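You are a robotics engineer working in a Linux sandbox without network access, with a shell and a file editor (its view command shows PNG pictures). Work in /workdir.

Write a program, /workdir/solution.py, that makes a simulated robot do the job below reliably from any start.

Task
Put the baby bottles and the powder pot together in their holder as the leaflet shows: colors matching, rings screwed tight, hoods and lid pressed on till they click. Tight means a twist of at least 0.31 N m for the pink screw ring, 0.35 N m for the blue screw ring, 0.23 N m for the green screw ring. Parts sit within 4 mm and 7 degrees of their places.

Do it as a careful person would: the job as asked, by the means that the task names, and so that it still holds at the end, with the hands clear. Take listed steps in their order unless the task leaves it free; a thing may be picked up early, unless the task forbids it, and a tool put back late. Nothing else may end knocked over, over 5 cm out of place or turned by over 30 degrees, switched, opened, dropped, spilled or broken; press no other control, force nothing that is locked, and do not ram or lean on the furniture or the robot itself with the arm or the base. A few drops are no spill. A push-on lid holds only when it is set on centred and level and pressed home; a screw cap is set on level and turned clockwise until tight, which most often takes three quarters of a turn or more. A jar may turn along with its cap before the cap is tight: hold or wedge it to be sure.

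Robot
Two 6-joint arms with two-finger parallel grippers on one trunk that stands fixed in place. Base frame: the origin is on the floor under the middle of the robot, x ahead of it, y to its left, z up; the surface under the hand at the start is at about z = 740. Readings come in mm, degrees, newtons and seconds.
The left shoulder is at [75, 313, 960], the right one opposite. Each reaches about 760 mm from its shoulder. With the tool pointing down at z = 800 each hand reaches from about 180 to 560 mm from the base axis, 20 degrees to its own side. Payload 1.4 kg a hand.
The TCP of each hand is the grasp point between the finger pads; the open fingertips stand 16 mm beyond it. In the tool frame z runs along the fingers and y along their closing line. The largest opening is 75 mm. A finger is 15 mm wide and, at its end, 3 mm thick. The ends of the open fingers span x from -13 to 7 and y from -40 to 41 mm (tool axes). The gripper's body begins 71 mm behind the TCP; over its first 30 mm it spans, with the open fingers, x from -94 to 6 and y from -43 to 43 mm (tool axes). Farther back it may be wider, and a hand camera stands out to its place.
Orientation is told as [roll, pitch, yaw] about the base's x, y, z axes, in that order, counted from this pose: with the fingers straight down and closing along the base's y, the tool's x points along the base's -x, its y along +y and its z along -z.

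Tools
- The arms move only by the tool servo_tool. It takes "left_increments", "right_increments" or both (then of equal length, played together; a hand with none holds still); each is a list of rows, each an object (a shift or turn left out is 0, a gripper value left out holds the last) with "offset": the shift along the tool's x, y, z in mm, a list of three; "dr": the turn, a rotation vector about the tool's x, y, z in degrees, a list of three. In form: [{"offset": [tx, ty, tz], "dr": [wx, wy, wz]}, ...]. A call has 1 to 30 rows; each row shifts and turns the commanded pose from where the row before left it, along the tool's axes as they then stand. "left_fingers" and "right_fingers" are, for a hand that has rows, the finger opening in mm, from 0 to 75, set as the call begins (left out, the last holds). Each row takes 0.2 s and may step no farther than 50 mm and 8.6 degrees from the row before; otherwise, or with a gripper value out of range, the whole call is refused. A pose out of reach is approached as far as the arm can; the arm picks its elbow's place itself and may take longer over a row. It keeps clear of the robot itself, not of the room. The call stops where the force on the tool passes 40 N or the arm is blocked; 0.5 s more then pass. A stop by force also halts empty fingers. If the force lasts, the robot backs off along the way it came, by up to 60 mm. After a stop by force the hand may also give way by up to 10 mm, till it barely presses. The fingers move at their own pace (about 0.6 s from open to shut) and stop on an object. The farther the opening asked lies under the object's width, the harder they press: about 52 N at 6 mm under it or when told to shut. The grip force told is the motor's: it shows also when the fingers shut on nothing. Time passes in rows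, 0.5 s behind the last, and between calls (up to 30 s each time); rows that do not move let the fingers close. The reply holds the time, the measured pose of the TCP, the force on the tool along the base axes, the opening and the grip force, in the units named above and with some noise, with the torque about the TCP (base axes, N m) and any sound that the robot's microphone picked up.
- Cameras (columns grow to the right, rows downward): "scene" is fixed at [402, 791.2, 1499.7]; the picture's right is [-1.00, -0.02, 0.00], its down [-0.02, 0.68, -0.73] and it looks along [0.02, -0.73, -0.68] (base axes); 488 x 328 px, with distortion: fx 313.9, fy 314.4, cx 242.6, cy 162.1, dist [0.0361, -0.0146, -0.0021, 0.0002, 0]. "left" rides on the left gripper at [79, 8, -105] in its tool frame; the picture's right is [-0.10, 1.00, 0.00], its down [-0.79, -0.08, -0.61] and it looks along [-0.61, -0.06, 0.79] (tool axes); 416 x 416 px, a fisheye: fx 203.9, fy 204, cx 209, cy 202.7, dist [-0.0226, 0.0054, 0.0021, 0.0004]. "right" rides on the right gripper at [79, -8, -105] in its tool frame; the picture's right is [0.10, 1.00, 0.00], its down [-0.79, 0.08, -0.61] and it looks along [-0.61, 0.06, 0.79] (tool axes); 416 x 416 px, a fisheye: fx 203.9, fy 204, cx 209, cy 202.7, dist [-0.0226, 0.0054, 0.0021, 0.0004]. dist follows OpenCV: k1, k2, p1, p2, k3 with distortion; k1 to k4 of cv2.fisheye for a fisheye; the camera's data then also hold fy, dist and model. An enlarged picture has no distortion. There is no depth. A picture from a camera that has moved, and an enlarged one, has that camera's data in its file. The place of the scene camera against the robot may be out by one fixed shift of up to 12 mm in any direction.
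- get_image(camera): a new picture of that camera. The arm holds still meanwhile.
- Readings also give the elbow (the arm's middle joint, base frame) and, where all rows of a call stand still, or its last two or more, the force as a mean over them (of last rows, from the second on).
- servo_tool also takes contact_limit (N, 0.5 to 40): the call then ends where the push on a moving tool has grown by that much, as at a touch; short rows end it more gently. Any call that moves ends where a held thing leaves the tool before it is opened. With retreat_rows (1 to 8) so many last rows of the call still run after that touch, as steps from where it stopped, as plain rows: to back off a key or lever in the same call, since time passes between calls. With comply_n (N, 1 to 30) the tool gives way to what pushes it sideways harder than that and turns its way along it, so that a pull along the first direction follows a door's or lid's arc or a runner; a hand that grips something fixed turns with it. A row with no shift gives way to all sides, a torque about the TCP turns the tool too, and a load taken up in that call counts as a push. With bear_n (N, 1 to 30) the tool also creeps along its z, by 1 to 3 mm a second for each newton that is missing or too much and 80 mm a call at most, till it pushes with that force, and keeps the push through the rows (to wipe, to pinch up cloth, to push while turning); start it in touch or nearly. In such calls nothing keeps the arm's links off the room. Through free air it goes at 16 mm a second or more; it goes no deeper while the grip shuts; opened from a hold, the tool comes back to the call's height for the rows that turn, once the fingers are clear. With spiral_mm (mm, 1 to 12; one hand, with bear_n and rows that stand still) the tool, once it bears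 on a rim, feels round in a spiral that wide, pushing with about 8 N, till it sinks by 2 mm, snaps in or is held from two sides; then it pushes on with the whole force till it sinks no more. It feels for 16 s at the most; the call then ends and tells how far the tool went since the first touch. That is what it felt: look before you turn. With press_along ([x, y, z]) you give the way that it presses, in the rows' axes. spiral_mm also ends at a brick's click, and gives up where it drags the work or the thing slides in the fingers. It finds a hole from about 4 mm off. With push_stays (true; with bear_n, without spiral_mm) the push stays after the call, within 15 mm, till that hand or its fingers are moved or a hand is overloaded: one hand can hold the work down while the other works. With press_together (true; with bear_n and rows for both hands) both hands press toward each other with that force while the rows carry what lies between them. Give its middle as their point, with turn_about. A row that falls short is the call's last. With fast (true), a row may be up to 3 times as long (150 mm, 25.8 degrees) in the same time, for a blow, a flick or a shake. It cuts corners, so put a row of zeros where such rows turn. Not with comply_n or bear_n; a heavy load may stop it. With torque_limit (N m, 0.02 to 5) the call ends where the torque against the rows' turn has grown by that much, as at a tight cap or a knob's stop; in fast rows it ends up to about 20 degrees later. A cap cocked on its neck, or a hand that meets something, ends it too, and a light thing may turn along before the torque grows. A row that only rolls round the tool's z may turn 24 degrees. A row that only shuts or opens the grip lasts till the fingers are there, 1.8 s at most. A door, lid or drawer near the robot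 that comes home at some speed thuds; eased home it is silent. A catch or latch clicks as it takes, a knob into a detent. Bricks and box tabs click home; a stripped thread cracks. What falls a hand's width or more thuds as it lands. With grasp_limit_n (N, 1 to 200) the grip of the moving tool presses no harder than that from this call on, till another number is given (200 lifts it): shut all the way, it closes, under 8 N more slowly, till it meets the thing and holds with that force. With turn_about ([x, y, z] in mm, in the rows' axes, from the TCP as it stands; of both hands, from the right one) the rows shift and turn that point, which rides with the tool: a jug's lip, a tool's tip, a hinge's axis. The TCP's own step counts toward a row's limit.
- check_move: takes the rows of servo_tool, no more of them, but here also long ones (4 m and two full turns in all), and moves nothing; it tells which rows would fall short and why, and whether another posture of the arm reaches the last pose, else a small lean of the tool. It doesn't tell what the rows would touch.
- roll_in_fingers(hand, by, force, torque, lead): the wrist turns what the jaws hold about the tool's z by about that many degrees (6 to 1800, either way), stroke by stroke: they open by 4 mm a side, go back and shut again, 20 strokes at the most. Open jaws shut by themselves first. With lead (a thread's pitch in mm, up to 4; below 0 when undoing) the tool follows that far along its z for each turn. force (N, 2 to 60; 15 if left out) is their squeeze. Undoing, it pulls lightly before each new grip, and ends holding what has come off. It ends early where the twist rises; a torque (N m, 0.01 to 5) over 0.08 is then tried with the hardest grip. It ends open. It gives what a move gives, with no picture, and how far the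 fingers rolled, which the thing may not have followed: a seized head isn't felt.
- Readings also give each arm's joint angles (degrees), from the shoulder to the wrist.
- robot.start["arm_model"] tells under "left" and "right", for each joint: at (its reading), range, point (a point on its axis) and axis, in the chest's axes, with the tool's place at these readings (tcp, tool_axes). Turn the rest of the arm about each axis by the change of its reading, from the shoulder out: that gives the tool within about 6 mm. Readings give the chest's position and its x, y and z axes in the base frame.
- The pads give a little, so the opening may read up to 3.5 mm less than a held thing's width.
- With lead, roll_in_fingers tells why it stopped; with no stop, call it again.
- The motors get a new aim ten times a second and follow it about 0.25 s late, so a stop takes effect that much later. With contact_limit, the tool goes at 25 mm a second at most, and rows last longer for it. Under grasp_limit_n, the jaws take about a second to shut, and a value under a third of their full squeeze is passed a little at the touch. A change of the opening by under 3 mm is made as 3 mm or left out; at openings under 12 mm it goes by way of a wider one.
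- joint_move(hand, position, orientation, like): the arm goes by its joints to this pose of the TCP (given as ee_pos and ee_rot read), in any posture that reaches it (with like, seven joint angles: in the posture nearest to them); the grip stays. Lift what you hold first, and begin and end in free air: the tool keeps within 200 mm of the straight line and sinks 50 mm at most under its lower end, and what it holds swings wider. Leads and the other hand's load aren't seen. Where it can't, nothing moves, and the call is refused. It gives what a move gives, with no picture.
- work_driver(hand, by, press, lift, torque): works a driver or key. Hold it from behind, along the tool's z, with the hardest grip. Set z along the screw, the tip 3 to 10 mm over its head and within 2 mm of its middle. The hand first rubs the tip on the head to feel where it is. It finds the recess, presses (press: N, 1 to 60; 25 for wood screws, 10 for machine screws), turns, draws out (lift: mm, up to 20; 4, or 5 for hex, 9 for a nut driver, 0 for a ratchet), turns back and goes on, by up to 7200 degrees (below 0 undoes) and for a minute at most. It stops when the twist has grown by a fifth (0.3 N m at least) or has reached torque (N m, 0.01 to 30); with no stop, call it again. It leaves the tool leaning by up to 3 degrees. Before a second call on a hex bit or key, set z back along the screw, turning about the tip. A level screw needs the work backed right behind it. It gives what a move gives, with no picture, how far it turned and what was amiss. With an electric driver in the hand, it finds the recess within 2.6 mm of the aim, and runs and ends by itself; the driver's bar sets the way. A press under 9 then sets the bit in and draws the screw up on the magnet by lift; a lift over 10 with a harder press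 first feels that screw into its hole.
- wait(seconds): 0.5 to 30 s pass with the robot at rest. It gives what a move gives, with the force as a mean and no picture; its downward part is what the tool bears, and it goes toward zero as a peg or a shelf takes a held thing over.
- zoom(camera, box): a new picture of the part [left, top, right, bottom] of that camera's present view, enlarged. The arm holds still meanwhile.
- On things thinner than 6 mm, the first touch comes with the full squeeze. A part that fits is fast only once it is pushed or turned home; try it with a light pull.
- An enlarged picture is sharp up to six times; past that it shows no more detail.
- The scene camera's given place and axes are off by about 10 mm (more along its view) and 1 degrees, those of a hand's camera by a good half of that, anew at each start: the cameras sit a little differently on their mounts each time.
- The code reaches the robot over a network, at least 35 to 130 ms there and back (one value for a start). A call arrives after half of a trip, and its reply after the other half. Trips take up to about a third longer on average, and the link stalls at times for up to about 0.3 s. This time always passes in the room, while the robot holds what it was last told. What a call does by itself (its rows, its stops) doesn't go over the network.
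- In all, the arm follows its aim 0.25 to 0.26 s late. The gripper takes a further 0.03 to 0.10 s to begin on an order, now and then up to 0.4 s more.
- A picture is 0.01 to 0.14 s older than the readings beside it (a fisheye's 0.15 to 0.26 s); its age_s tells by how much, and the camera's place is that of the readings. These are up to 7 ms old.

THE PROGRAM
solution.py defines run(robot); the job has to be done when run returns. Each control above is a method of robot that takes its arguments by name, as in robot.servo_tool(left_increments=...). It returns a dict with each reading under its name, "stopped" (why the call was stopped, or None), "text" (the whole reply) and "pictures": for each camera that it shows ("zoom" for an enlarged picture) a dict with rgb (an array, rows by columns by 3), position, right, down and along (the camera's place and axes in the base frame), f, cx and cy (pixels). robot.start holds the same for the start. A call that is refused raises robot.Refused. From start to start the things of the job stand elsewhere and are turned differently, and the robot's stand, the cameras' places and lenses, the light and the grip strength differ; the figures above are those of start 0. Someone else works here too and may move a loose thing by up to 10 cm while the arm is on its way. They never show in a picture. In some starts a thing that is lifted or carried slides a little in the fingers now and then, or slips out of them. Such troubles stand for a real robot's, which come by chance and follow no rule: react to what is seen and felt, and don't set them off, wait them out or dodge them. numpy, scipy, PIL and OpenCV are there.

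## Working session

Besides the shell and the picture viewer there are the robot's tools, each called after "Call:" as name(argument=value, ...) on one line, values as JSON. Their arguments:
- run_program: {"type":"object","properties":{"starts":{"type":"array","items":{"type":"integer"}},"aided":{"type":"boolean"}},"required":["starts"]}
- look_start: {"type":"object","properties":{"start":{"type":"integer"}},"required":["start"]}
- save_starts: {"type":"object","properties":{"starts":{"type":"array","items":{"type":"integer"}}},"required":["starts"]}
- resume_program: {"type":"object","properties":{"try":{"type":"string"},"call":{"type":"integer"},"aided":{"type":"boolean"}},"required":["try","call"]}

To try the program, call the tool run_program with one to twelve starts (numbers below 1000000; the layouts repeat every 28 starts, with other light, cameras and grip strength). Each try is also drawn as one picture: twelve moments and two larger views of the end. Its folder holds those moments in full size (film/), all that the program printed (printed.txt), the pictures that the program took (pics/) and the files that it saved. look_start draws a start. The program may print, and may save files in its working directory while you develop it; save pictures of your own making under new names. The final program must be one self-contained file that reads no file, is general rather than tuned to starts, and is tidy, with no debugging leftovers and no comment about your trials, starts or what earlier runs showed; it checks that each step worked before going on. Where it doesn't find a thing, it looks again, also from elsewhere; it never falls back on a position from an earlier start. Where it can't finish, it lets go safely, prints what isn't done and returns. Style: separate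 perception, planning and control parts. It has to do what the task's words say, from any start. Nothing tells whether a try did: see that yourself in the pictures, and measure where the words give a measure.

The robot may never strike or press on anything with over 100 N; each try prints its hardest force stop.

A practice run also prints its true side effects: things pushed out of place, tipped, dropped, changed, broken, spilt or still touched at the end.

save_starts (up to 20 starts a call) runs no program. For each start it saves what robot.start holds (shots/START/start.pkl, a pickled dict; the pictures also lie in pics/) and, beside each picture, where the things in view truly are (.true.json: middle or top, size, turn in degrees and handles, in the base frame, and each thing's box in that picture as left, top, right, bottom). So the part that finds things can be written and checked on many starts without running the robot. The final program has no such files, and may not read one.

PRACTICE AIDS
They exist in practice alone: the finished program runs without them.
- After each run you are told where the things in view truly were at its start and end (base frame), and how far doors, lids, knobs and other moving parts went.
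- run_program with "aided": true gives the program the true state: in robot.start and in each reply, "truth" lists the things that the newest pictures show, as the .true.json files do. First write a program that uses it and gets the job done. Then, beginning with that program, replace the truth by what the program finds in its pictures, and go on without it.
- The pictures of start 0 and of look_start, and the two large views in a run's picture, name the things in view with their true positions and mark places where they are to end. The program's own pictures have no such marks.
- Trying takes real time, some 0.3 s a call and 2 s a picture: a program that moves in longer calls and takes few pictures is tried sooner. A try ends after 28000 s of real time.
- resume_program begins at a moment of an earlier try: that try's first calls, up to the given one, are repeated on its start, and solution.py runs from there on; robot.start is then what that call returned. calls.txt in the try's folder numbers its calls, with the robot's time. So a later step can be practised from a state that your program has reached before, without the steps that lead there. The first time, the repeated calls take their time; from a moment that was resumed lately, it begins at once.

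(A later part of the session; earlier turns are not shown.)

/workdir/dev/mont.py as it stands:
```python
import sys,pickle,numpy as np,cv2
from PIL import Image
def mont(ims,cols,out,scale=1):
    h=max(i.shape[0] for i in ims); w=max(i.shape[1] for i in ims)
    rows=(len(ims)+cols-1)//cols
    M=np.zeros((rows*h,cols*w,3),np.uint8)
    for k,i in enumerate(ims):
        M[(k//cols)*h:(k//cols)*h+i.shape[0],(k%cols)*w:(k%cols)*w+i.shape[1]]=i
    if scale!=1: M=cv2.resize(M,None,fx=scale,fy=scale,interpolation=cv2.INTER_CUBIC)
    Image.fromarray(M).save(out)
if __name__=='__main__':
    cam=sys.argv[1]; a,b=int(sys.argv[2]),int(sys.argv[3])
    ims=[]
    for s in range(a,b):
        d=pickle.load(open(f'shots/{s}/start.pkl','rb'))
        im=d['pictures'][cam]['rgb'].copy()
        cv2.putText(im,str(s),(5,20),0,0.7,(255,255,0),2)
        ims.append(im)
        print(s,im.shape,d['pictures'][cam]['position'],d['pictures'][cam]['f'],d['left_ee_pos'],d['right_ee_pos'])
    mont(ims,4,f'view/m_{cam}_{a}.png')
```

View /workdir/view/a.png

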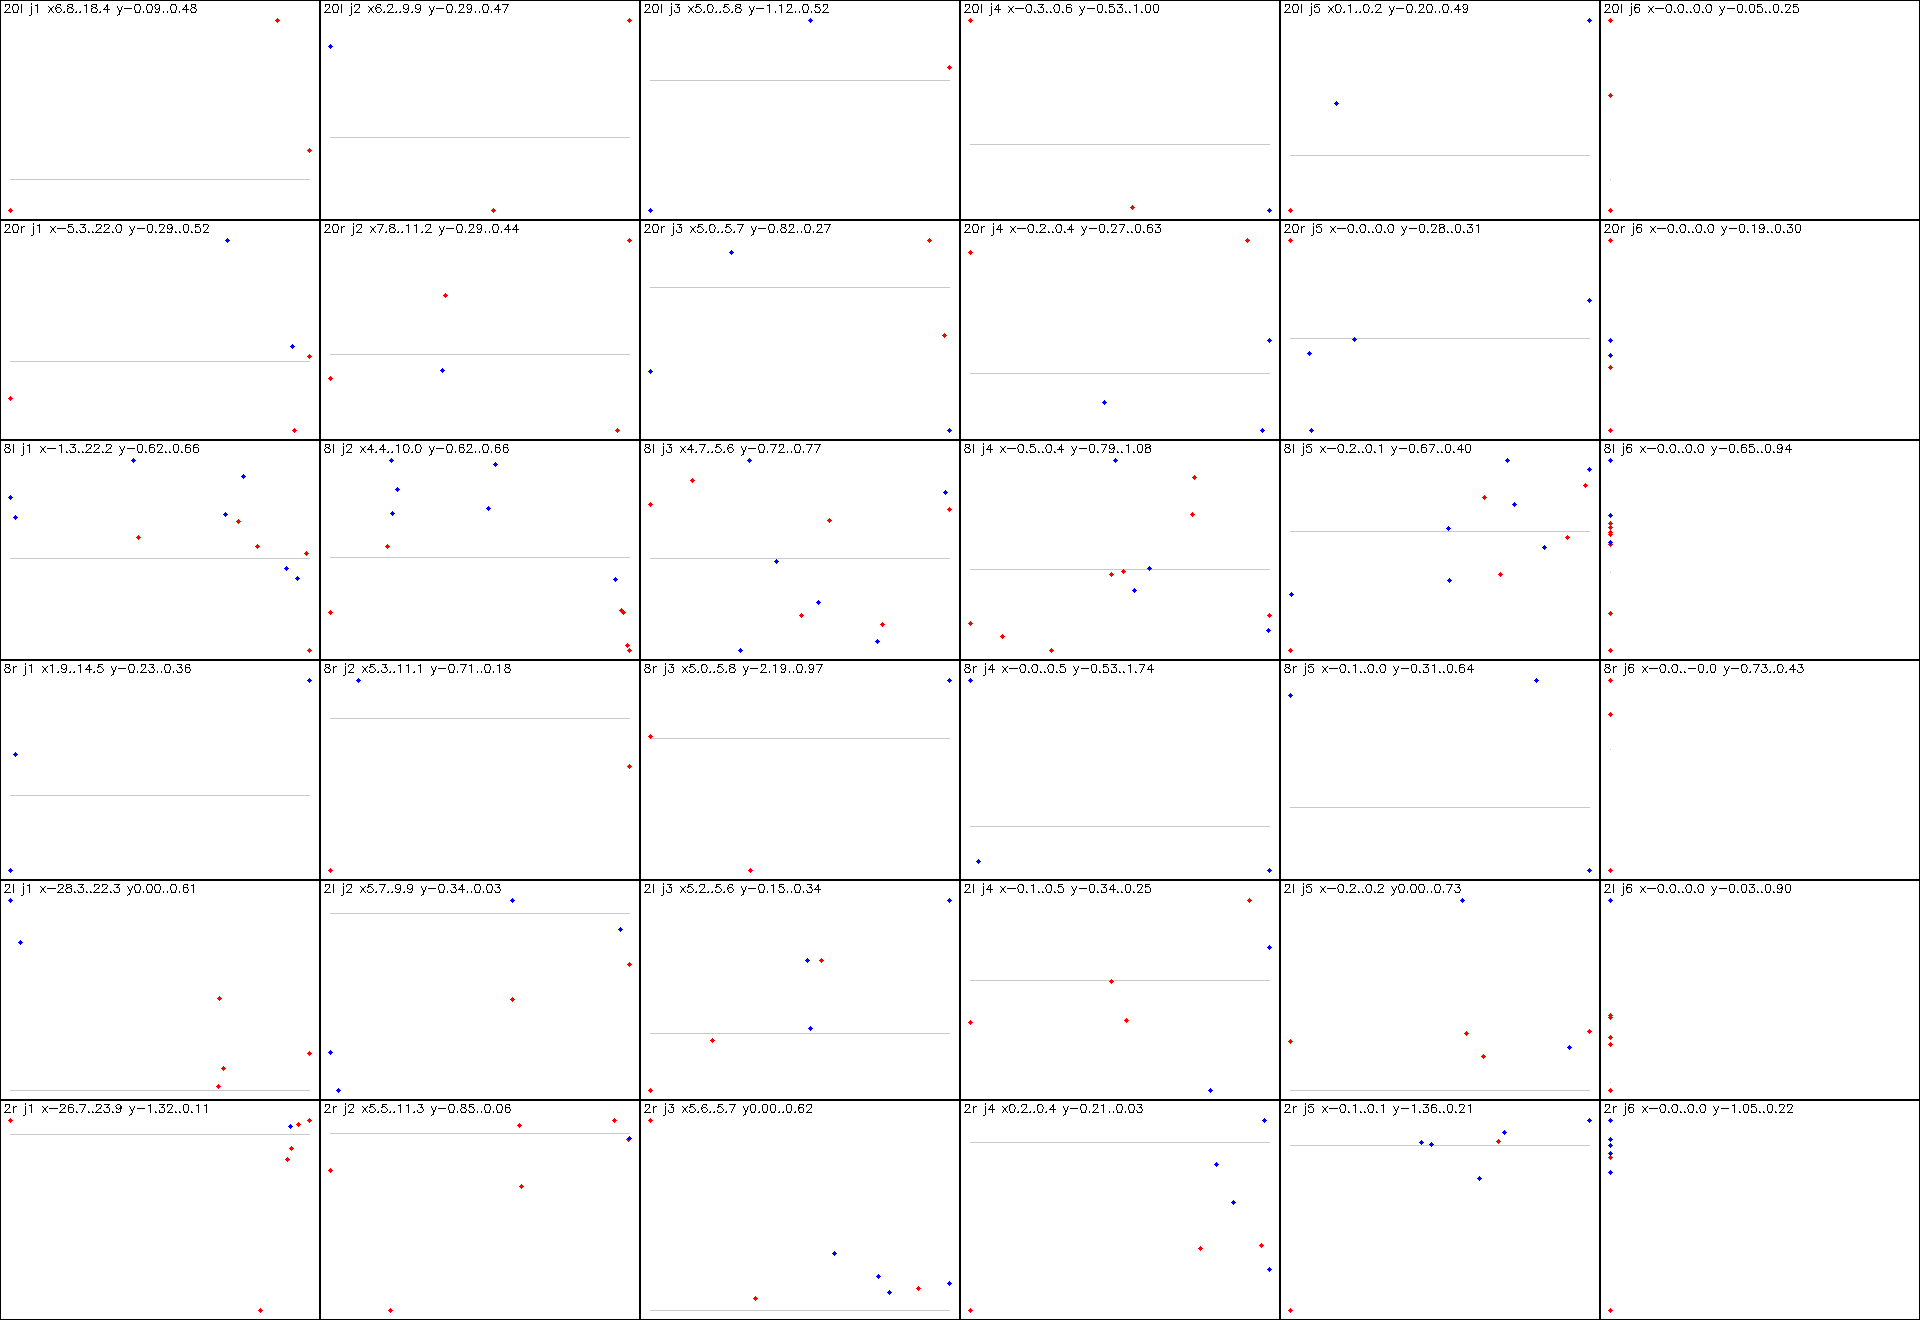

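```bash
cd /workdir && ls -la . src dev exp runs && cat src/a_geometry.py src/b_models.py
```

```text
.:
total 48
drwxr-xr-x 10 agent agent 4096 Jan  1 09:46 .
drwxr-xr-x 22 root  root  4096 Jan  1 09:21 ..
drwxr-xr-x  2 agent agent 4096 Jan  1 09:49 dev
drwxr-xr-x  2 agent agent 4096 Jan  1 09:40 exp
drwxr-xr-x  2 agent agent 4096 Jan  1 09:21 pics
drwxr-xr-x 10 agent agent 4096 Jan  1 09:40 runs
drwxr-xr-x 33 agent agent 4096 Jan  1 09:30 shots
-rw-r--r--  1 agent agent 7355 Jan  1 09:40 solution.py
drwxr-xr-x  2 agent agent 4096 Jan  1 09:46 src
drwxr-xr-x  3 agent agent 4096 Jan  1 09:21 start0
drwxr-xr-x  2 agent agent 4096 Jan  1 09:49 view

dev:
total 832
drwxr-xr-x  2 agent agent   4096 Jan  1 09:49 .
drwxr-xr-x 10 agent agent   4096 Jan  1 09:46 ..
-rw-r--r--  1 agent agent   3285 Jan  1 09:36 b.py
-rw-r--r--  1 agent agent 298320 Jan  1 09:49 cal2.pkl
-rw-r--r--  1 agent agent 209611 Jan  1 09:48 cal20.pkl
-rw-r--r--  1 agent agent 267578 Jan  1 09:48 cal8.pkl
-rw-r--r--  1 agent agent   1042 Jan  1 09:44 col.py
-rw-r--r--  1 agent agent   1485 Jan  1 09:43 fr.py
-rw-r--r--  1 agent agent   2339 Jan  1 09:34 k.py
-rw-r--r--  1 agent agent    869 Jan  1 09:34 kin0.py
-rw-r--r--  1 agent agent   1716 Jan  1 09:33 lay.py
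-rw-r--r--  1 agent agent   2166 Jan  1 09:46 lib.py
-rw-r--r--  1 agent agent    414 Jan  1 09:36 mm.py
-rw-r--r--  1 agent agent    920 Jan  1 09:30 mont.py
-rw-r--r--  1 agent agent   3109 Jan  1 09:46 pnp.py
-rw-r--r--  1 agent agent   1001 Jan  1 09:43 prof.py
-rw-r--r--  1 agent agent   1199 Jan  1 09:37 rect.py
-rw-r--r--  1 agent agent   2421 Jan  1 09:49 reg.py
-rw-r--r--  1 agent agent    462 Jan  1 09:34 t1.py
-rw-r--r--  1 agent agent    845 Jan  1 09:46 t2.py

exp:
total 24
drwxr-xr-x  2 agent agent 4096 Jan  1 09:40 .
drwxr-xr-x 10 agent agent 4096 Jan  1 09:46 ..
-rw-r--r--  1 agent agent 2358 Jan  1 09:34 e1.py
-rw-r--r--  1 agent agent  744 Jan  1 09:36 e2.py
-rw-r--r--  1 agent agent 1013 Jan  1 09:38 e3.py
-rw-r--r--  1 agent agent 1731 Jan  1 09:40 e4.py

runs:
total 40
drwxr-xr-x 10 agent agent 4096 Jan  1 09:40 .
drwxr-xr-x 10 agent agent 4096 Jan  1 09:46 ..
drwxr-xr-x  3 agent agent 4096 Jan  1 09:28 002_start1
drwxr-xr-x  4 agent agent 4096 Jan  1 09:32 004_start1
drwxr-xr-x  4 agent agent 4096 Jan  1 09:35 005_start20
drwxr-xr-x  4 agent agent 4096 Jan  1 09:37 006_start1
drwxr-xr-x  4 agent agent 4096 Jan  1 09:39 007_start20
drwxr-xr-x  4 agent agent 4096 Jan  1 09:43 008_start2
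drwxr-xr-x  4 agent agent 4096 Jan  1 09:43 008_start20
drwxr-xr-x  4 agent agent 4096 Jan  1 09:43 008_start8

src:
total 36
drwxr-xr-x  2 agent agent  4096 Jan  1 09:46 .
drwxr-xr-x 10 agent agent  4096 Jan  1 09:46 ..
-rw-r--r--  1 agent agent  7019 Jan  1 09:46 a_geometry.py
-rw-r--r--  1 agent agent  4885 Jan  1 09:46 b_models.py
-rw-r--r--  1 agent agent 10631 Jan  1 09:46 c_vision.py
"""Assembles a baby bottle set in its holder with two soft-jointed arms.

Sections: geometry, models, perception, planning, control and the job itself.
Lengths are in mm, angles in degrees, poses are 4 x 4 matrices in the base frame.
"""
import itertools
from dataclasses import dataclass, field

import cv2
import numpy as np
from scipy import ndimage
from scipy.spatial.transform import Rotation

# =============================================================================
# Geometry
# =============================================================================

X, Y, Z = np.eye(3)
TABLE = 740.0
SIDE = {"left": 1, "right": -1}
DOWN = np.diag([-1.0, 1.0, -1.0])

UPPER_ARM = 264.0
FOREARM = np.array([245.0, 0.0, 60.0])
WRIST_LINK = 74.0
WRIST_TO_TCP = np.array([44.0, 0.0, 166.3])
JOINT_MIN = np.array([-148.0, -88.0, 14.0, -88.0, 2.0, -118.0])
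JOINT_MAX = np.array([173.0, 118.0, 175.0, 88.0, 178.0, 118.0])


def unit(v):
    v = np.asarray(v, float)
    return v / np.maximum(np.linalg.norm(v, axis=-1, keepdims=True), 1e-12)


def length(v):
    return np.linalg.norm(v, axis=-1)


def wrap(angle):
    return (angle + 180.0) % 360.0 - 180.0


def heading(v):
    return np.degrees(np.arctan2(v[..., 1], v[..., 0]))


def direction(angle):
    a = np.radians(angle)
    return np.stack([np.cos(a), np.sin(a), 0.0 * a], -1)


def angle_between(a, b):
    return np.degrees(np.arccos(np.clip(np.sum(unit(a) * unit(b), -1), -1, 1)))


def flat(v):
    return np.asarray(v, float) * [1.0, 1.0, 0.0]


def ramp(x, low, high):
    return np.clip((x - low) / (high - low), 0.0, 1.0)


def about(axis, angle):
    """Rotations about the coordinate axis 0, 1 or 2; the angle may be an array."""
    a = np.radians(np.asarray(angle, float))
    i, j = (axis + 1) % 3, (axis + 2) % 3
    m = np.zeros(a.shape + (3, 3))
    m[..., axis, axis] = 1.0
    m[..., i, i] = m[..., j, j] = np.cos(a)
    m[..., j, i] = np.sin(a)
    m[..., i, j] = -np.sin(a)
    return m


def turn(vector):
    return Rotation.from_rotvec(vector, degrees=True).as_matrix()


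def turn_vector(matrix):
    return Rotation.from_matrix(matrix).as_rotvec(degrees=True)


def align(a, b):
    """The smallest rotation that takes direction a to direction b."""
    axis = np.cross(a, b)
    if length(axis) < 1e-9:
        axis = np.cross(a, [0.6, 0.8, 0.0])
    return turn(unit(axis) * angle_between(a, b))


def pose(position=(0.0, 0.0, 0.0), rotation=np.eye(3)):
    position, rotation = np.asarray(position, float), np.asarray(rotation, float)
    t = np.zeros(np.broadcast_shapes(position.shape[:-1], rotation.shape[:-2]) + (4, 4))
    t[..., :3, :3], t[..., :3, 3], t[..., 3, 3] = rotation, position, 1.0
    return t


def rotated(rotation, v):
    return np.einsum("...ij,...j->...i", rotation, v)


def inverse(t):
    back = np.swapaxes(t[..., :3, :3], -1, -2)
    return pose(-rotated(back, t[..., :3, 3]), back)


def apply(t, points):
    """One point or a list of points, moved by one pose or by each of several."""
    points = np.asarray(points, float)
    moved = points @ np.swapaxes(t[..., :3, :3], -1, -2)
    return moved + (t[..., :3, 3] if points.ndim == 1 else t[..., None, :3, 3])


def shifted(t, offset):
    return pose(t[..., :3, 3] + offset, t[..., :3, :3])


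def turned(t, rotation, centre):
    return pose(centre + rotated(rotation, t[..., :3, 3] - centre), rotation @ t[..., :3, :3])


def blend(a, b, share):
    """Poses on the straight way from a to b."""
    share = np.asarray(share, float)[..., None]
    swing = turn_vector(a[:3, :3].T @ b[:3, :3])
    return pose(a[:3, 3] + share * (b[:3, 3] - a[:3, 3]), a[:3, :3] @ turn(share * swing))


def tool_rotation(yaw, lean):
    """Fingers closing level; a positive lean swings them away from the camera's side."""
    return about(2, yaw) @ about(1, -np.asarray(lean, float)) @ DOWN


def arm_base(hand):
    return np.array([60.0, 300.0 * SIDE[hand], 960.0])


def arm_chain(hand, q):
    """Tool pose, joint origins and joint axes for one or many sets of joint angles."""
    s, q = SIDE[hand], np.asarray(q, float)
    r1 = about(2, -s * q[..., 0])
    r2 = r1 @ about(1, q[..., 1])
    r3 = r2 @ about(1, q[..., 2] - 90)
    r4 = r3 @ about(1, q[..., 3] - 90)
    r5 = r4 @ about(0, s * (q[..., 4] - 90))
    tool = r5 @ about(2, s * q[..., 5]) @ DOWN
    shoulder = arm_base(hand) + 20.0 * r1[..., 0]
    elbow = shoulder + UPPER_ARM * r2[..., 2]
    knuckle = elbow + r3 @ FOREARM
    wrist = knuckle - WRIST_LINK * r4[..., 2]
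    origins = np.stack([arm_base(hand) + 0 * wrist, shoulder, elbow, knuckle, wrist, wrist], -2)
    pitch = r1[..., 1]
    axes = np.stack([-s * r1[..., 2], pitch, pitch, pitch, s * r4[..., 0], s * r5[..., 2]], -2)
    return pose(wrist + tool @ WRIST_TO_TCP, tool), origins, axes


def forward(hand, q):
    return arm_chain(hand, q)[0]


def inverse_kinematics(hand, t):
    """Joint angles for one or many tool poses; NaN where the arm is too short."""
    s, r = SIDE[hand], t[..., :3, :3]
    wrist = t[..., :3, 3] - r @ WRIST_TO_TCP - arm_base(hand)
    azimuth = heading(wrist)
    local = about(2, -azimuth) @ r
    pitch = np.degrees(np.arctan2(local[..., 0, 2], local[..., 2, 2])) % 360
    swing = np.degrees(np.arcsin(np.clip(local[..., 1, 2], -1, 1)))
    roll = heading((about(0, -swing) @ about(1, 180 - pitch) @ local @ DOWN)[..., 0])
    out = length(wrist[..., :2]) - 20.0 - WRIST_LINK * np.sin(np.radians(pitch))
    up = wrist[..., 2] - WRIST_LINK * np.cos(np.radians(pitch))
    fore = length(FOREARM)
    cosine = (out ** 2 + up ** 2 - UPPER_ARM ** 2 - fore ** 2) / (2 * UPPER_ARM * fore)
    bend = np.arccos(np.where(np.abs(cosine) <= 1, cosine, np.nan))
    q2 = np.degrees(np.arctan2(out, up) - np.arctan2(fore * np.sin(bend), UPPER_ARM + fore * cosine))
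    q3 = np.degrees(bend + np.arctan2(FOREARM[2], FOREARM[0]))
    return np.stack([-s * azimuth, q2, q3, pitch - q2 - q3, 90 + s * swing, s * roll], -1)


def joint_room(q):
    """Degrees left to the nearest joint limit; negative where the pose is out of reach."""
    return np.nan_to_num(np.minimum(q - JOINT_MIN, JOINT_MAX - q).min(-1), nan=-99.0)


def jacobian(hand, q, point=None):
    """Shift of a point on the tool and turn of the tool, per degree of each joint."""
    tool, origins, axes = arm_chain(hand, q)
    point = tool[:3, 3] if point is None else point
    return np.vstack([np.radians(1.0) * np.cross(axes, point - origins).T, axes.T])


def gravity_load(hand, q):
    """Rough torque in N m that the arm's own weight puts on each joint."""
    tool, origins, axes = arm_chain(hand, q)
    o = np.moveaxis(origins, -2, 0)
    masses = [((o[1] + o[2]) / 2, 1.4), ((o[2] + o[3]) / 2, 1.0), (o[3], 0.45), (o[4], 0.4),
              (apply(tool, [-44.0, 0.0, -100.0]), 0.8)]
    load = np.zeros(np.shape(q))
    for link, (centre, mass) in enumerate(masses, 2):
        moment = np.cross(centre[..., None, :] - origins, -9.81e-3 * mass * Z)
        load[..., :link] += np.sum(moment * axes, -1)[..., :link]
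    return load


# =============================================================================
# Models of the parts and of the gripper
# =============================================================================

class Shape:
    """A body of revolution. Its profile runs (radius, height) from the bottom, round the outside.

    painted lists the profile's segments that bear the part's colour (all, if left out).
    """

    def __init__(self, profile, painted=None, centre=None):
        self.profile = np.array(profile, float)
        self.start, self.end = self.profile[:-1], self.profile[1:]
        step = unit(self.end - self.start)
        self.normal = np.c_[step[:, 1], -step[:, 0]]
        count = len(self.start)
        self.painted = np.isin(np.arange(count), range(count) if painted is None else painted)
        self.radius, self.height = self.profile.max(0)
        self.centre = np.array([0.0, 0.0, self.height / 2 if centre is None else centre])

    def hit(self, eye, rays):
        """For each ray from the eye: its multiple at the first hit (inf if none) and the segment."""
        (r0, z0), (r1, z1) = self.start.T, self.end.T
        level = z0 == z1
        slope = (r1 - r0) / np.where(level, 1.0, z1 - z0)
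        rise = np.where(np.abs(rays[:, 2:]) < 1e-9, 1e-9, rays[:, 2:])
        at_eye = r0 + slope * (eye[2] - z0)
        a = np.sum(rays[:, :2] ** 2, 1)[:, None] - (slope * rise) ** 2
        b = (rays[:, :2] @ eye[:2])[:, None] - slope * rise * at_eye
        c = eye[:2] @ eye[:2] - at_eye ** 2
        root = np.sqrt(np.where(b * b - a * c >= 0, b * b - a * c, np.nan))
        a = np.where(np.abs(a) < 1e-12, 1e-12, a)
        t = np.stack([(-b - root) / a, (-b + root) / a])
        z = eye[2] + t * rise
        t = np.where((t > 0) & ((z - z0) * (z - z1) <= 0), t, np.inf).min(0)
        plane = (z0 - eye[2]) / rise
        r = np.hypot(eye[0] + plane * rays[:, :1], eye[1] + plane * rays[:, 1:2])
        t = np.where(level, np.where((plane > 0) & ((r - r0) * (r - r1) <= 0), plane, np.inf), t)
        return t.min(1), t.argmin(1)

    def edges(self, eye, spacing):
        """Points and tangents of the rims and outlines that may show from the eye."""
        points, tangents = [], []
        for i in range(1, len(self.start)):
            r, z = self.profile[i]
            before, after = self.normal[i - 1], self.normal[i]
            ring = direction(np.linspace(0, 360, int(np.clip(6.3 * r / spacing, 8, 90)), endpoint=False))
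            rim = r * ring + z * Z
            sight = eye - rim
            faces = [n[0] * np.sum(ring * sight, 1) + n[1] * sight[:, 2] > 0 for n in (before, after)]
            marked = before @ after < 0.75 or self.painted[i - 1] != self.painted[i]
            shows = (faces[0] != faces[1]) | (faces[0] & marked)
            points.append(rim[shows])
            tangents.append(np.cross(Z, ring[shows]))
        for a, b, n in zip(self.start, self.end, self.normal):
            if n[0] < 0.05:
                continue
            cosine = (n[0] * a[0] + n[1] * (a[1] - eye[2])) / (n[0] * max(length(eye[:2]), 1e-6))
            count = int(min(length(b - a) / spacing, 30))
            if abs(cosine) < 1 and count:
                r, z = (a + np.outer((np.arange(count) + 0.5) / count, b - a)).T
                for sign in (-1, 1):
                    out = direction(heading(eye) + sign * np.degrees(np.arccos(cosine)))
                    points.append(np.outer(r, out) + np.outer(z, Z))
                    tangents.append(np.tile(unit((b - a)[0] * out + (b - a)[1] * Z), (count, 1)))
        return np.vstack(points), np.vstack(tangents)


SHAPES = {
    "bottle": Shape([(0, 0), (24.2, 0), (25.6, 1.5), (25.6, 11.5), (25.8, 18.5), (25.6, 70.2), (25.8, 81.5),
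                     (25.6, 84), (17.6, 98), (17.6, 112), (15.6, 112), (15.6, 98), (0, 98)],
                    painted=[3, 5], centre=80),
    "pot": Shape([(0, 0), (24.5, 0), (26, 1.5), (26, 52), (21.8, 52), (21.8, 61), (18.6, 61), (18.6, 52),
                  (0, 52)], centre=50),
    "vent": Shape([(0, 0), (3.6, 0), (3.6, 81), (10.5, 81), (14.3, 84), (14.3, 87), (17.5, 87), (17.5, 90),
                   (9, 90), (9, 100), (0, 100)], centre=88),
    "teat": Shape([(0, 0), (17.5, 0), (17.5, 2.5), (13.4, 2.5), (13.4, 12), (12.4, 15.7), (10, 19.5), (7, 23),
                   (5.5, 27), (5.1, 28.5), (5.6, 31.5), (3.5, 36), (0, 36)], centre=8),
    "ring": Shape([(19, 0), (26, 0), (26, 13.3), (21.9, 13.3), (21.9, 21.5), (14.3, 21.5), (14.3, 17.5),
                   (19, 17.5), (19, 0)], centre=15),
    "hood": Shape([(0, 0), (26, 0), (26, 43), (24, 45), (0, 45)], centre=30),
    "lid": Shape([(0, 0), (26, 0), (26, 11), (25, 12), (0, 12)]),
    "well": Shape([(27, 0), (31.5, 0), (31.5, 26), (29.8, 26), (27, 23.5), (27, 0)], centre=20),
}
PLATE = 8.0
WELL_PITCH = 80.0
WELL_ORDER = ("pink", "blue", "green", "yellow")
```

```bash
cd /workdir && cat src/c_vision.py && cat dev/lib.py dev/pnp.py dev/reg.py
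```

```text
# =============================================================================
# Perception: pictures, colours and the fitting of shapes
# =============================================================================

# Hue and its tolerance, and the saturations between which a colour sets in. They are measured in
# log-chroma about grey, after the table's wood has been brought to its usual tint.
WOOD_TINT = np.array([0.19, -0.30])
COLOURS = {"pink": (12, 32, 0.15, 0.32), "blue": (138, 20, 0.2, 0.4), "teal": (183, 18, 0.2, 0.42),
           "green": (234, 26, 0.17, 0.38), "yellow": (281, 14, 0.5, 0.8), "amber": (296, 14, 0.46, 0.62)}


def log_chroma(rgb):
    logs = np.log(rgb + 4.0)
    return np.stack([logs[..., 0] - logs[..., 1], logs[..., 2] - logs[..., 1]], -1)


def sample(image, pixels):
    pixels = np.asarray(pixels, np.float32)
    rows = pixels.reshape(len(pixels), -1, 2)
    values = cv2.remap(image, rows[..., 0], rows[..., 1], cv2.INTER_LINEAR, borderMode=cv2.BORDER_REPLICATE)
    return values.reshape(pixels.shape[:-1] + image.shape[2:])


class Lens:
    def __init__(self, data):
        self.focal = np.array([data["f"], data.get("fy", data["f"])], float)
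        self.middle = np.array([data["cx"], data["cy"]], float)
        self.fisheye = data.get("model") == "fisheye"
        self.dist = np.array(data["dist"][:4], float) if self.fisheye else np.zeros(4)
        self.size = np.array(data["rgb"].shape[1::-1], float)

    def bent(self, angle):
        return angle * (1 + np.polyval(self.dist[::-1], angle ** 2) * angle ** 2)

    def project(self, v):
        if self.fisheye:
            plane = unit(v[..., :2]) * self.bent(np.arctan2(length(v[..., :2]), v[..., 2]))[..., None]
        else:
            plane = v[..., :2] / np.maximum(v[..., 2:], 1e-3)
        return plane * self.focal + self.middle

    def rays(self, pixels):
        plane = (np.asarray(pixels, float) - self.middle) / self.focal
        if not self.fisheye:
            return unit(np.concatenate([plane, np.ones_like(plane[..., :1])], -1))
        angle = seen = length(plane)[..., None]
        for _ in range(4):
            angle = angle + seen - self.bent(angle)
        return np.concatenate([unit(plane) * np.sin(angle), np.cos(angle)], -1)

    def covers(self, pixels, margin=3.0):
        inside = np.all((pixels >= margin) & (pixels <= self.size - 1 - margin), -1)
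        return inside & (length(pixels - self.middle) < 222 - margin) if self.fisheye else inside


class Picture:
    """A picture with its lens, its colour maps and the pose of the camera that took it."""

    def __init__(self, data, camera, tint):
        self.lens, self.camera, self.tint = Lens(data), camera, tint
        self.rgb = cv2.GaussianBlur(data["rgb"].astype(np.float32), (0, 0), 0.7)
        self.blockers = []
        self.maps = {}

    def pixels(self, points):
        return self.lens.project(apply(inverse(self.camera), points))

    def rays(self, pixels):
        return self.lens.rays(pixels) @ self.camera[:3, :3].T

    def on_level(self, pixels, z):
        rays, eye = self.rays(pixels), self.camera[:3, 3]
        return eye + rays * ((z - eye[2]) / np.minimum(rays[..., 2:], -1e-3))

    def colour(self, name):
        """How much each pixel looks like the colour, from 0 to 1."""
        if name not in self.maps:
            chroma = log_chroma(self.rgb) - self.tint + WOOD_TINT
            strength, light = length(chroma), self.rgb.max(-1)
            if name == "wood":
                match = ramp(length(chroma - WOOD_TINT), 0.15, 0.08)
            elif name == "cream":
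                match = ramp(length(chroma - 0.4 * WOOD_TINT), 0.17, 0.08) * ramp(light, 55, 75)
            elif name == "white":
                match = ramp(strength, 0.22, 0.12) * ramp(light, 65, 90)
            else:
                hue, spread, low, high = COLOURS[name]
                match = ramp(np.abs(wrap(heading(chroma) - hue)), 1.4 * spread, 0.7 * spread)
                match = match * ramp(strength, low, high) * ramp(light, 25, 45)
            self.maps[name] = match.astype(np.float32)
        return self.maps[name]

    def hidden(self, points, others=()):
        """Which points lie behind the gripper or behind one of the given (shape, pose) pairs."""
        covered = np.zeros(len(points), bool)
        for body, place in list(self.blockers) + list(others):
            local = inverse(place)
            eye = apply(local, self.camera[:3, 3])
            covered |= body.hit(eye, apply(local, points) - eye)[0] < 1.0
        return covered


@dataclass
class Outline:
    """Edge points of a shape as a picture should show them."""
    points: np.ndarray
    pixels: np.ndarray
    normals: np.ndarray
    coloured: np.ndarray
    share: float


@dataclass
class Fit:
    pose: np.ndarray
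    quality: float
    share: float
    information: np.ndarray


def outline(picture, shape, place, others=()):
    """The visible edges; the normal of a colour edge points away from the colour."""
    eye = apply(inverse(place), picture.camera[:3, 3])
    pixel = length(eye - shape.centre) / picture.lens.focal[0]
    points, tangents = shape.edges(eye, max(2.5 * pixel, 1.6))
    world = apply(place, points)
    pixels = picture.pixels(world)
    along = unit(picture.pixels(apply(place, points + 0.1 * tangents)) - pixels)
    normals = along[:, ::-1] * [1, -1]
    sight = points - eye
    reach, _ = shape.hit(eye, sight * (1 - 1.0 / length(sight))[:, None])
    paint, face = [], []
    for sign in (-1, 1):
        t, segment = shape.hit(eye, picture.rays(pixels + 1.6 * sign * normals) @ place[:3, :3])
        paint.append(np.isfinite(t) & shape.painted[segment])
        face.append(np.where(np.isfinite(t), segment, -1))
    normals[paint[1] & ~paint[0]] *= -1
    own = (reach > 1) & (face[0] != face[1])
    shown = own & picture.lens.covers(pixels)
    shown[shown] = ~picture.hidden(world[shown], others)
    return Outline(points[shown], pixels[shown], normals[shown], (paint[0] != paint[1])[shown],
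                   shown.sum() / max(own.sum(), 1))


def best_shift(picture, colour, edge, reach):
    """The shift in the picture that best lays the colour edges on the colour's borders."""
    pixels, normals = edge.pixels[edge.coloured], edge.normals[edge.coloured]
    pick = slice(None, None, len(pixels) // 80 + 1)
    pixels, normals, match = pixels[pick], normals[pick], picture.colour(colour)
    step = max(1.0, reach / 14)
    line = np.arange(-reach, reach + 0.01, step)
    shifts = np.stack(np.meshgrid(line, line), -1).reshape(-1, 1, 2)
    gap = max(1.5, step) * normals
    score = np.mean(sample(match, shifts + pixels - gap) - sample(match, shifts + pixels + gap), 1)
    return shifts[np.argmax(score - 0.05 * length(shifts[:, 0]) / reach), 0]


def find_edges(picture, colour, edge, reach):
    """For each model point: how far along its normal the picture's edge lies, and how clear it is."""
    offsets = np.arange(-np.ceil(reach) - 2.5, np.ceil(reach) + 2.6, 0.5)
    line = edge.pixels[:, None] + offsets[:, None] * edge.normals[:, None]
    rgb, match = sample(picture.rgb, line), sample(picture.colour(colour), line)
    change = length(np.log((rgb[:, 6:-4] + 15) / (rgb[:, 4:-6] + 15)))
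    border = np.clip(match[:, :-10] - match[:, 10:], 0, 1)
    offsets = offsets[5:-5]
    gate = np.where(edge.coloured[:, None], 0.15 + border, 1.0)
    score = np.sqrt(change) * gate * np.exp(-0.5 * (offsets / (1.2 * reach)) ** 2)
    score[:, 1:-1] *= (change[:, 1:-1] >= change[:, :-2]) & (change[:, 1:-1] >= change[:, 2:])
    best = score[:, 1:-1].argmax(1) + 1
    rows = np.arange(len(best))
    before, peak, after = (change[rows, best + k] for k in (-1, 0, 1))
    fine = np.clip(0.5 * (before - after) / np.minimum(before - 2 * peak + after, -1e-6), -1, 1)
    clear = ramp(peak, 0.015, 0.06) * (score[rows, best] > 0)
    return offsets[best] + 0.5 * fine, clear * np.where(edge.coloured, 0.2 + 0.8 * ramp(border[rows, best], 0, 0.5), 0.5)


def fit_shape(picture, shape, colour, place, search=8.0, spread=(10.0, 10.0, 10.0), tilt=0.0, others=()):
    """Fits a shape's pose to the picture's edges, from a guess that is off by up to search mm.

    spread (per base axis, or a covariance) and tilt tell how far the shape may shift and lean.
    """
    spread = np.asarray(spread, float)
    prior = np.zeros((5, 5))
    prior[:3, :3] = np.linalg.inv(np.diag(spread ** 2) if spread.ndim == 1 else spread)
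    prior[3:, 3:] = np.eye(2) / max(tilt, 1e-3) ** 2
    centre = apply(place, shape.centre)
    pixel = length(centre - picture.camera[:3, 3]) / picture.lens.focal[0]
    edge = outline(picture, shape, place, others)
    if len(edge.points) < 12:
        return Fit(place, 0.0, 0.0, np.zeros((3, 3)))
    state = np.zeros(5)
    if search > 2.5 * pixel and edge.coloured.sum() >= 8:
        at = picture.pixels(centre)
        wanted = picture.rays(at + best_shift(picture, colour, edge, search / pixel))
        across = np.eye(3) - np.outer(wanted, wanted)
        state[:3] = np.linalg.solve(across / 0.05 + prior[:3, :3], across @ (picture.camera[:3, 3] - centre) / 0.05)
    widest = max(3.0, min(search, 3.5) / pixel)
    for reach in np.geomspace(widest, 2.0, 5):
        now = turned(shifted(place, state[:3]), turn(place[:3, :2] @ state[3:]), centre + state[:3])
        edge = outline(picture, shape, now, others)
        if len(edge.points) < 12:
            return Fit(place, 0.0, 0.0, np.zeros((3, 3)))
        offset, clear = find_edges(picture, colour, edge, reach)
        world = apply(now, edge.points)
        slope = np.stack([np.sum((picture.pixels(world + 0.1 * a) - edge.pixels) * edge.normals, 1) / 0.1
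                          for a in np.eye(3)], 1)
        swing = np.radians(1.0) * np.cross(world - centre - state[:3], slope) @ place[:3, :2]
        slope, step = np.c_[slope, swing], np.zeros(5)
        for width in (reach, 0.6 * reach, 0.4 * reach, 0.4 * reach):
            miss = offset - slope @ step
            weight = clear / (1 + (miss / width) ** 2) ** 2 * min(1.0, 60.0 / len(clear)) / 0.5 ** 2
            normal = slope.T @ (weight[:, None] * slope)
            step = np.linalg.solve(normal + prior, slope.T @ (weight * offset) - prior @ state)
        state += step
    now = turned(shifted(place, state[:3]), turn(place[:3, :2] @ state[3:]), centre + state[:3])
    close = np.abs(offset - slope @ step) < max(0.8, 0.4 / pixel)
    judged = edge.coloured if edge.coloured.sum() >= 8 else np.ones(len(close), bool)
    return Fit(now, float(np.mean((clear * close)[judged])), edge.share, normal[:3, :3])
import glob,pickle,sys,json,time
for f in sorted(glob.glob('/workdir/src/[a-y]_*.py')): exec(compile(open(f).read(),f,'exec'))
np.set_printoptions(precision=2,suppress=True,linewidth=200)
from mont import mont
from PIL import Image
def campose(d): 
    M=np.c_[d['right'],d['down'],d['along']]; u,_,v=np.linalg.svd(M); return pose(d['position'],u@v)
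def tint_of(rgb):
    f=cv2.GaussianBlur(rgb.astype(np.float32),(0,0),1); c=log_chroma(f)
    m=(c[...,0]>0.08)&(c[...,0]<0.45)&(c[...,1]<-0.15)&(c[...,1]>-.7)&(f.mean(2)>70)
    return np.median(c[m],axis=0)
def truth_parts(T):
    out=[]
    for t in T:
        n=t['name']; p=np.array(t['centre']); col=n.split()[0]; p0=np.array([p[0],p[1],t['foot_top_z'][0]])
        if 'holder' in n:
            for i,c in enumerate(WELL_ORDER): out.append(('well',c,pose(p0+direction(t['yaw'])*(i-1.5)*WELL_PITCH+PLATE*Z)))
        elif 'baby' in n: out.append(('bottle',col,pose(p0)))
        elif 'ring' in n: out.append(('ring',col,pose(p0)))
        elif 'hood' in n: out.append(('hood',col,pose(p0)))
        elif 'teat' in n: out.append(('teat','amber',pose(p0)))
        elif 'pot' in n: out.append(('pot','cream',pose(p0)))
    return out
def draw(pic,items,k=2,img=None):
    im=cv2.resize(np.clip(pic.rgb,0,255).astype(np.uint8),None,fx=k,fy=k,interpolation=cv2.INTER_CUBIC) if img is None else img
    for sh,pl,txt in items:
        e=outline(pic,SHAPES[sh] if isinstance(sh,str) else sh,pl)
        for p,c in zip(e.pixels,e.coloured):
            x,y=(p+.5)*k-.5; cv2.circle(im,(int(round(x*8)),int(round(y*8))),6,(255,0,0) if c else (0,255,255),-1,cv2.LINE_AA,3)
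        if len(e.pixels): cv2.putText(im,txt,tuple((e.pixels.min(0)*k).astype(int)),0,0.4,(255,255,0))
    return im
def things(s):
    seen={}
    for c in ('scene','left','right'):
        for t in json.load(open(f'/workdir/shots/{s%28}/pics/000_{c}.true.json'))['things']:
            seen[(t['name'],tuple(t['centre']))]=t
    return list(seen.values())
def readq(r,h): return np.delete(np.array(r[h+'_joint angles'],float),2)
def readT(r,h): return pose(r[h+'_ee_pos'],Rotation.from_euler('xyz',r[h+'_ee_rot'],degrees=True).as_matrix()@DOWN)
from lib import *
from scipy.optimize import least_squares
def gripmask(rgbs):
    m=np.percentile(np.array([r.max(-1) for r in rgbs[::3]]),90,axis=0)<105
    return cv2.dilate(cv2.morphologyEx(m.astype(np.uint8),cv2.MORPH_OPEN,np.ones((5,5))),np.ones((7,7)))
def solve(d,tint,P,gm,cam0=None):
    pic=Picture(d,campose(d) if cam0 is None else cam0,tint)
    hid=pic.hidden
    pic.hidden=lambda pts,others=():hid(pts,others)|(sample(gm,pic.pixels(pts)[:,None])[:,0]>0 if len(pts) else False)
    oth=lambda i:[(SHAPES[a],b) for j,(a,_,b) in enumerate(P) if j!=i and length(b[:2,3]-P[i][2][:2,3])<170]
    vis=[i for i,(k,c,pl) in enumerate(P) if pic.lens.covers(pic.pixels(pl[:3,3]),-10) and length(pl[:3,3]-pic.camera[:3,3])<520]
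    if cam0 is None:
        pts={}
        for i in vis:
            k,c,pl=P[i]; e=outline(pic,SHAPES[k],pl)
            if k in('pot','teat'): continue
            s=e.coloured; 
            if s.sum(): pts.setdefault(c,[]).append(pic.lens.rays(e.pixels[s]-2.5*e.normals[s])[::4])
        if not pts: return None
        g=np.arange(-7,7.1,1.);G=np.array(list(itertools.product(g,g,g[1::2]))); R=turn(G); sc=0
        for c,v in pts.items():
            v=np.vstack(v); m=cv2.GaussianBlur(pic.colour(c),(0,0),1.5)
            sc=sc+sample(m,pic.lens.project(v@R)).sum(1)
        pic.camera=pic.camera@pose((0,0,0),R[np.argmax(sc)])
    for search in (12,4,2):
        M=[]
        for i in vis:
            k,c,pl=P[i]; f=fit_shape(pic,SHAPES[k],c,pl,search=search,spread=(20,20,20),others=oth(i))
            if f.quality>(.45 if search>5 else .6) and f.share>.5:
                cen=apply(f.pose,SHAPES[k].centre); cov=np.linalg.inv(f.information+np.eye(3)*1e-4)+np.eye(3)*.4**2
                M.append((apply(inverse(pic.camera),cen),apply(pl,SHAPES[k].centre),np.linalg.cholesky(np.linalg.inv(cov)).T,i,f))
        if len(M)<4: return None
        c0=pic.camera
        def res(x):
            T=c0@pose(x[:3],turn(x[3:])); return np.concatenate([W@(apply(T,a)-b) for a,b,W,_,_ in M])
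        s=least_squares(res,np.zeros(6),loss='cauchy',f_scale=2 if search<5 else 6); pic.camera=c0@pose(s.x[:3],turn(s.x[3:]))
    return pic,M,np.linalg.inv(s.jac.T@s.jac),np.sqrt(np.mean(s.fun**2))
if __name__=='__main__':
  for s in map(int,sys.argv[1:]):
    L=pickle.load(open(f'../runs/008_start{s}/log.pkl','rb')); P=truth_parts(things(s)); out=[];ims=[]
    for h in SIDE:
        l=[x for x in L if x['cam']==h]; gm=gripmask([x['pic']['rgb'] for x in l]); tint=np.median([tint_of(x['pic']['rgb']) for x in l],0)
        for n,x in enumerate(l):
            r=solve(x['pic'],tint,P,gm)
            o=dict(h=h,n=n,q=readq(x['r'],h),T=readT(x['r'],h),cam0=campose(x['pic']),cmd=pose(*x['cmd'][h]),cam=None)
            if r:
                pic,M,cov,rms=r; o.update(cam=pic.camera,cov=cov,rms=rms,M=[(P[m[3]][0],m[0],m[1],m[2],m[4].quality) for m in M])
                if n%11==0: ims.append(draw(pic,[(P[m[3]][0],P[m[3]][2],'%.2f'%m[4].quality) for m in M],k=1.5))
            out.append(o)
    pickle.dump(out,open(f'cal{s}.pkl','wb')); mont(ims[::2],3,f'../view/p{s}.png')
from lib import *
from scipy.optimize import least_squares
from fr import plot
def getq(o):
    q=inverse_kinematics(o['h'],o['T']); return (q+o['q'])/2
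def fit(C,h,feats,verbose=True):
    O=[o for o in C if o['h']==h]
    Q=np.array([getq(o) for o in O]); G=gravity_load(h,Q); D=np.sign(np.diff(Q,axis=0,prepend=Q[:1]))
    E=np.array([inverse_kinematics(h,o['cmd']) for o in O])-Q
    good=np.array([o['cam'] is not None and o['rms']<1.6 for o in O]); 
    F=[np.eye(6)[j][None]*f(Q,G,D,E)[:,j:j+1] for f,js in feats.values() for j in js]; F=np.array(F)
    mount=inverse(O[0]['T'])@O[0]['cam0']
    cams=np.array([o['cam'] for o,g in zip(O,good) if g]); W=np.array([np.linalg.cholesky(np.linalg.inv(o['cov']+np.diag([.2]*3+[.03]*3)**2)).T for o,g in zip(O,good) if g])
    def err(x):
        T=forward(h,(Q+np.tensordot(x[6:],F,1))[good])@pose(mount[:3,3]+x[:3],turn(x[3:6])@mount[:3,:3]); d=inverse(cams)@T
        return np.c_[d[:,:3,3],turn_vector(d[:,:3,:3])]
    s=least_squares(lambda x:np.r_[rotated(W,err(x)).ravel(),x[:3]/5,x[3:6]/.6,x[6:]/4],np.zeros(6+len(F)),loss='soft_l1',f_scale=2)
    e=err(s.x); e0=err(0*s.x)
    if verbose:
        print(h,good.sum(),'raw',e0.std(0),'-> rms',np.sqrt((e**2).mean(0)),'chi',np.sqrt((rotated(W,e)**2).mean()).round(2),'mount',s.x[:6]); i=6
        sd=np.sqrt(np.diag(np.linalg.inv(s.jac.T@s.jac)))
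        for n,(f,js) in feats.items(): print('    ',n,js,s.x[i:i+len(js)],'+-',sd[i:i+len(js)]); i+=len(js)
    # per picture joint residuals
    R=[]
    for q,c,w in zip((Q+np.tensordot(s.x[6:],F,1))[good],cams,W):
        M=pose(mount[:3,3]+s.x[:3],turn(s.x[3:6])@mount[:3,:3])
        def r(d):
            t=inverse(c)@forward(h,q+d)@M; return np.r_[w@np.r_[t[:3,3],turn_vector(t[:3,:3])],d/1.]
        R.append(least_squares(r,np.zeros(6)).x)
    return np.array(R),Q[good],G[good],D[good],E[good]
A=list(range(6))
if __name__=='__main__':
  ims=[]
  for s in (20,8,2):
    C=pickle.load(open(f'cal{s}.pkl','rb'))
    for h in SIDE:
        fit(C,h,{'off':(lambda Q,G,D,E:1+0*Q,A)})
        R,Q,G,D,E=fit(C,h,{'off':(lambda Q,G,D,E:1+0*Q,A),'sag':(lambda Q,G,D,E:G,[1,2,3,4]),'play':(lambda Q,G,D,E:D,A)})
        R,Q,G,D,E=fit(C,h,{'off':(lambda Q,G,D,E:1+0*Q,A)},False)
        for j in range(6): ims.append(plot(G[:,j] if j in(1,2,3,4,5) else Q[:,j],R[:,j],f'{s}{h[0]} j{j+1}',[(255,0,0) if x>0 else (0,0,255) for x in D[:,j]]))
  mont(ims,6,'../view/a.png')
```

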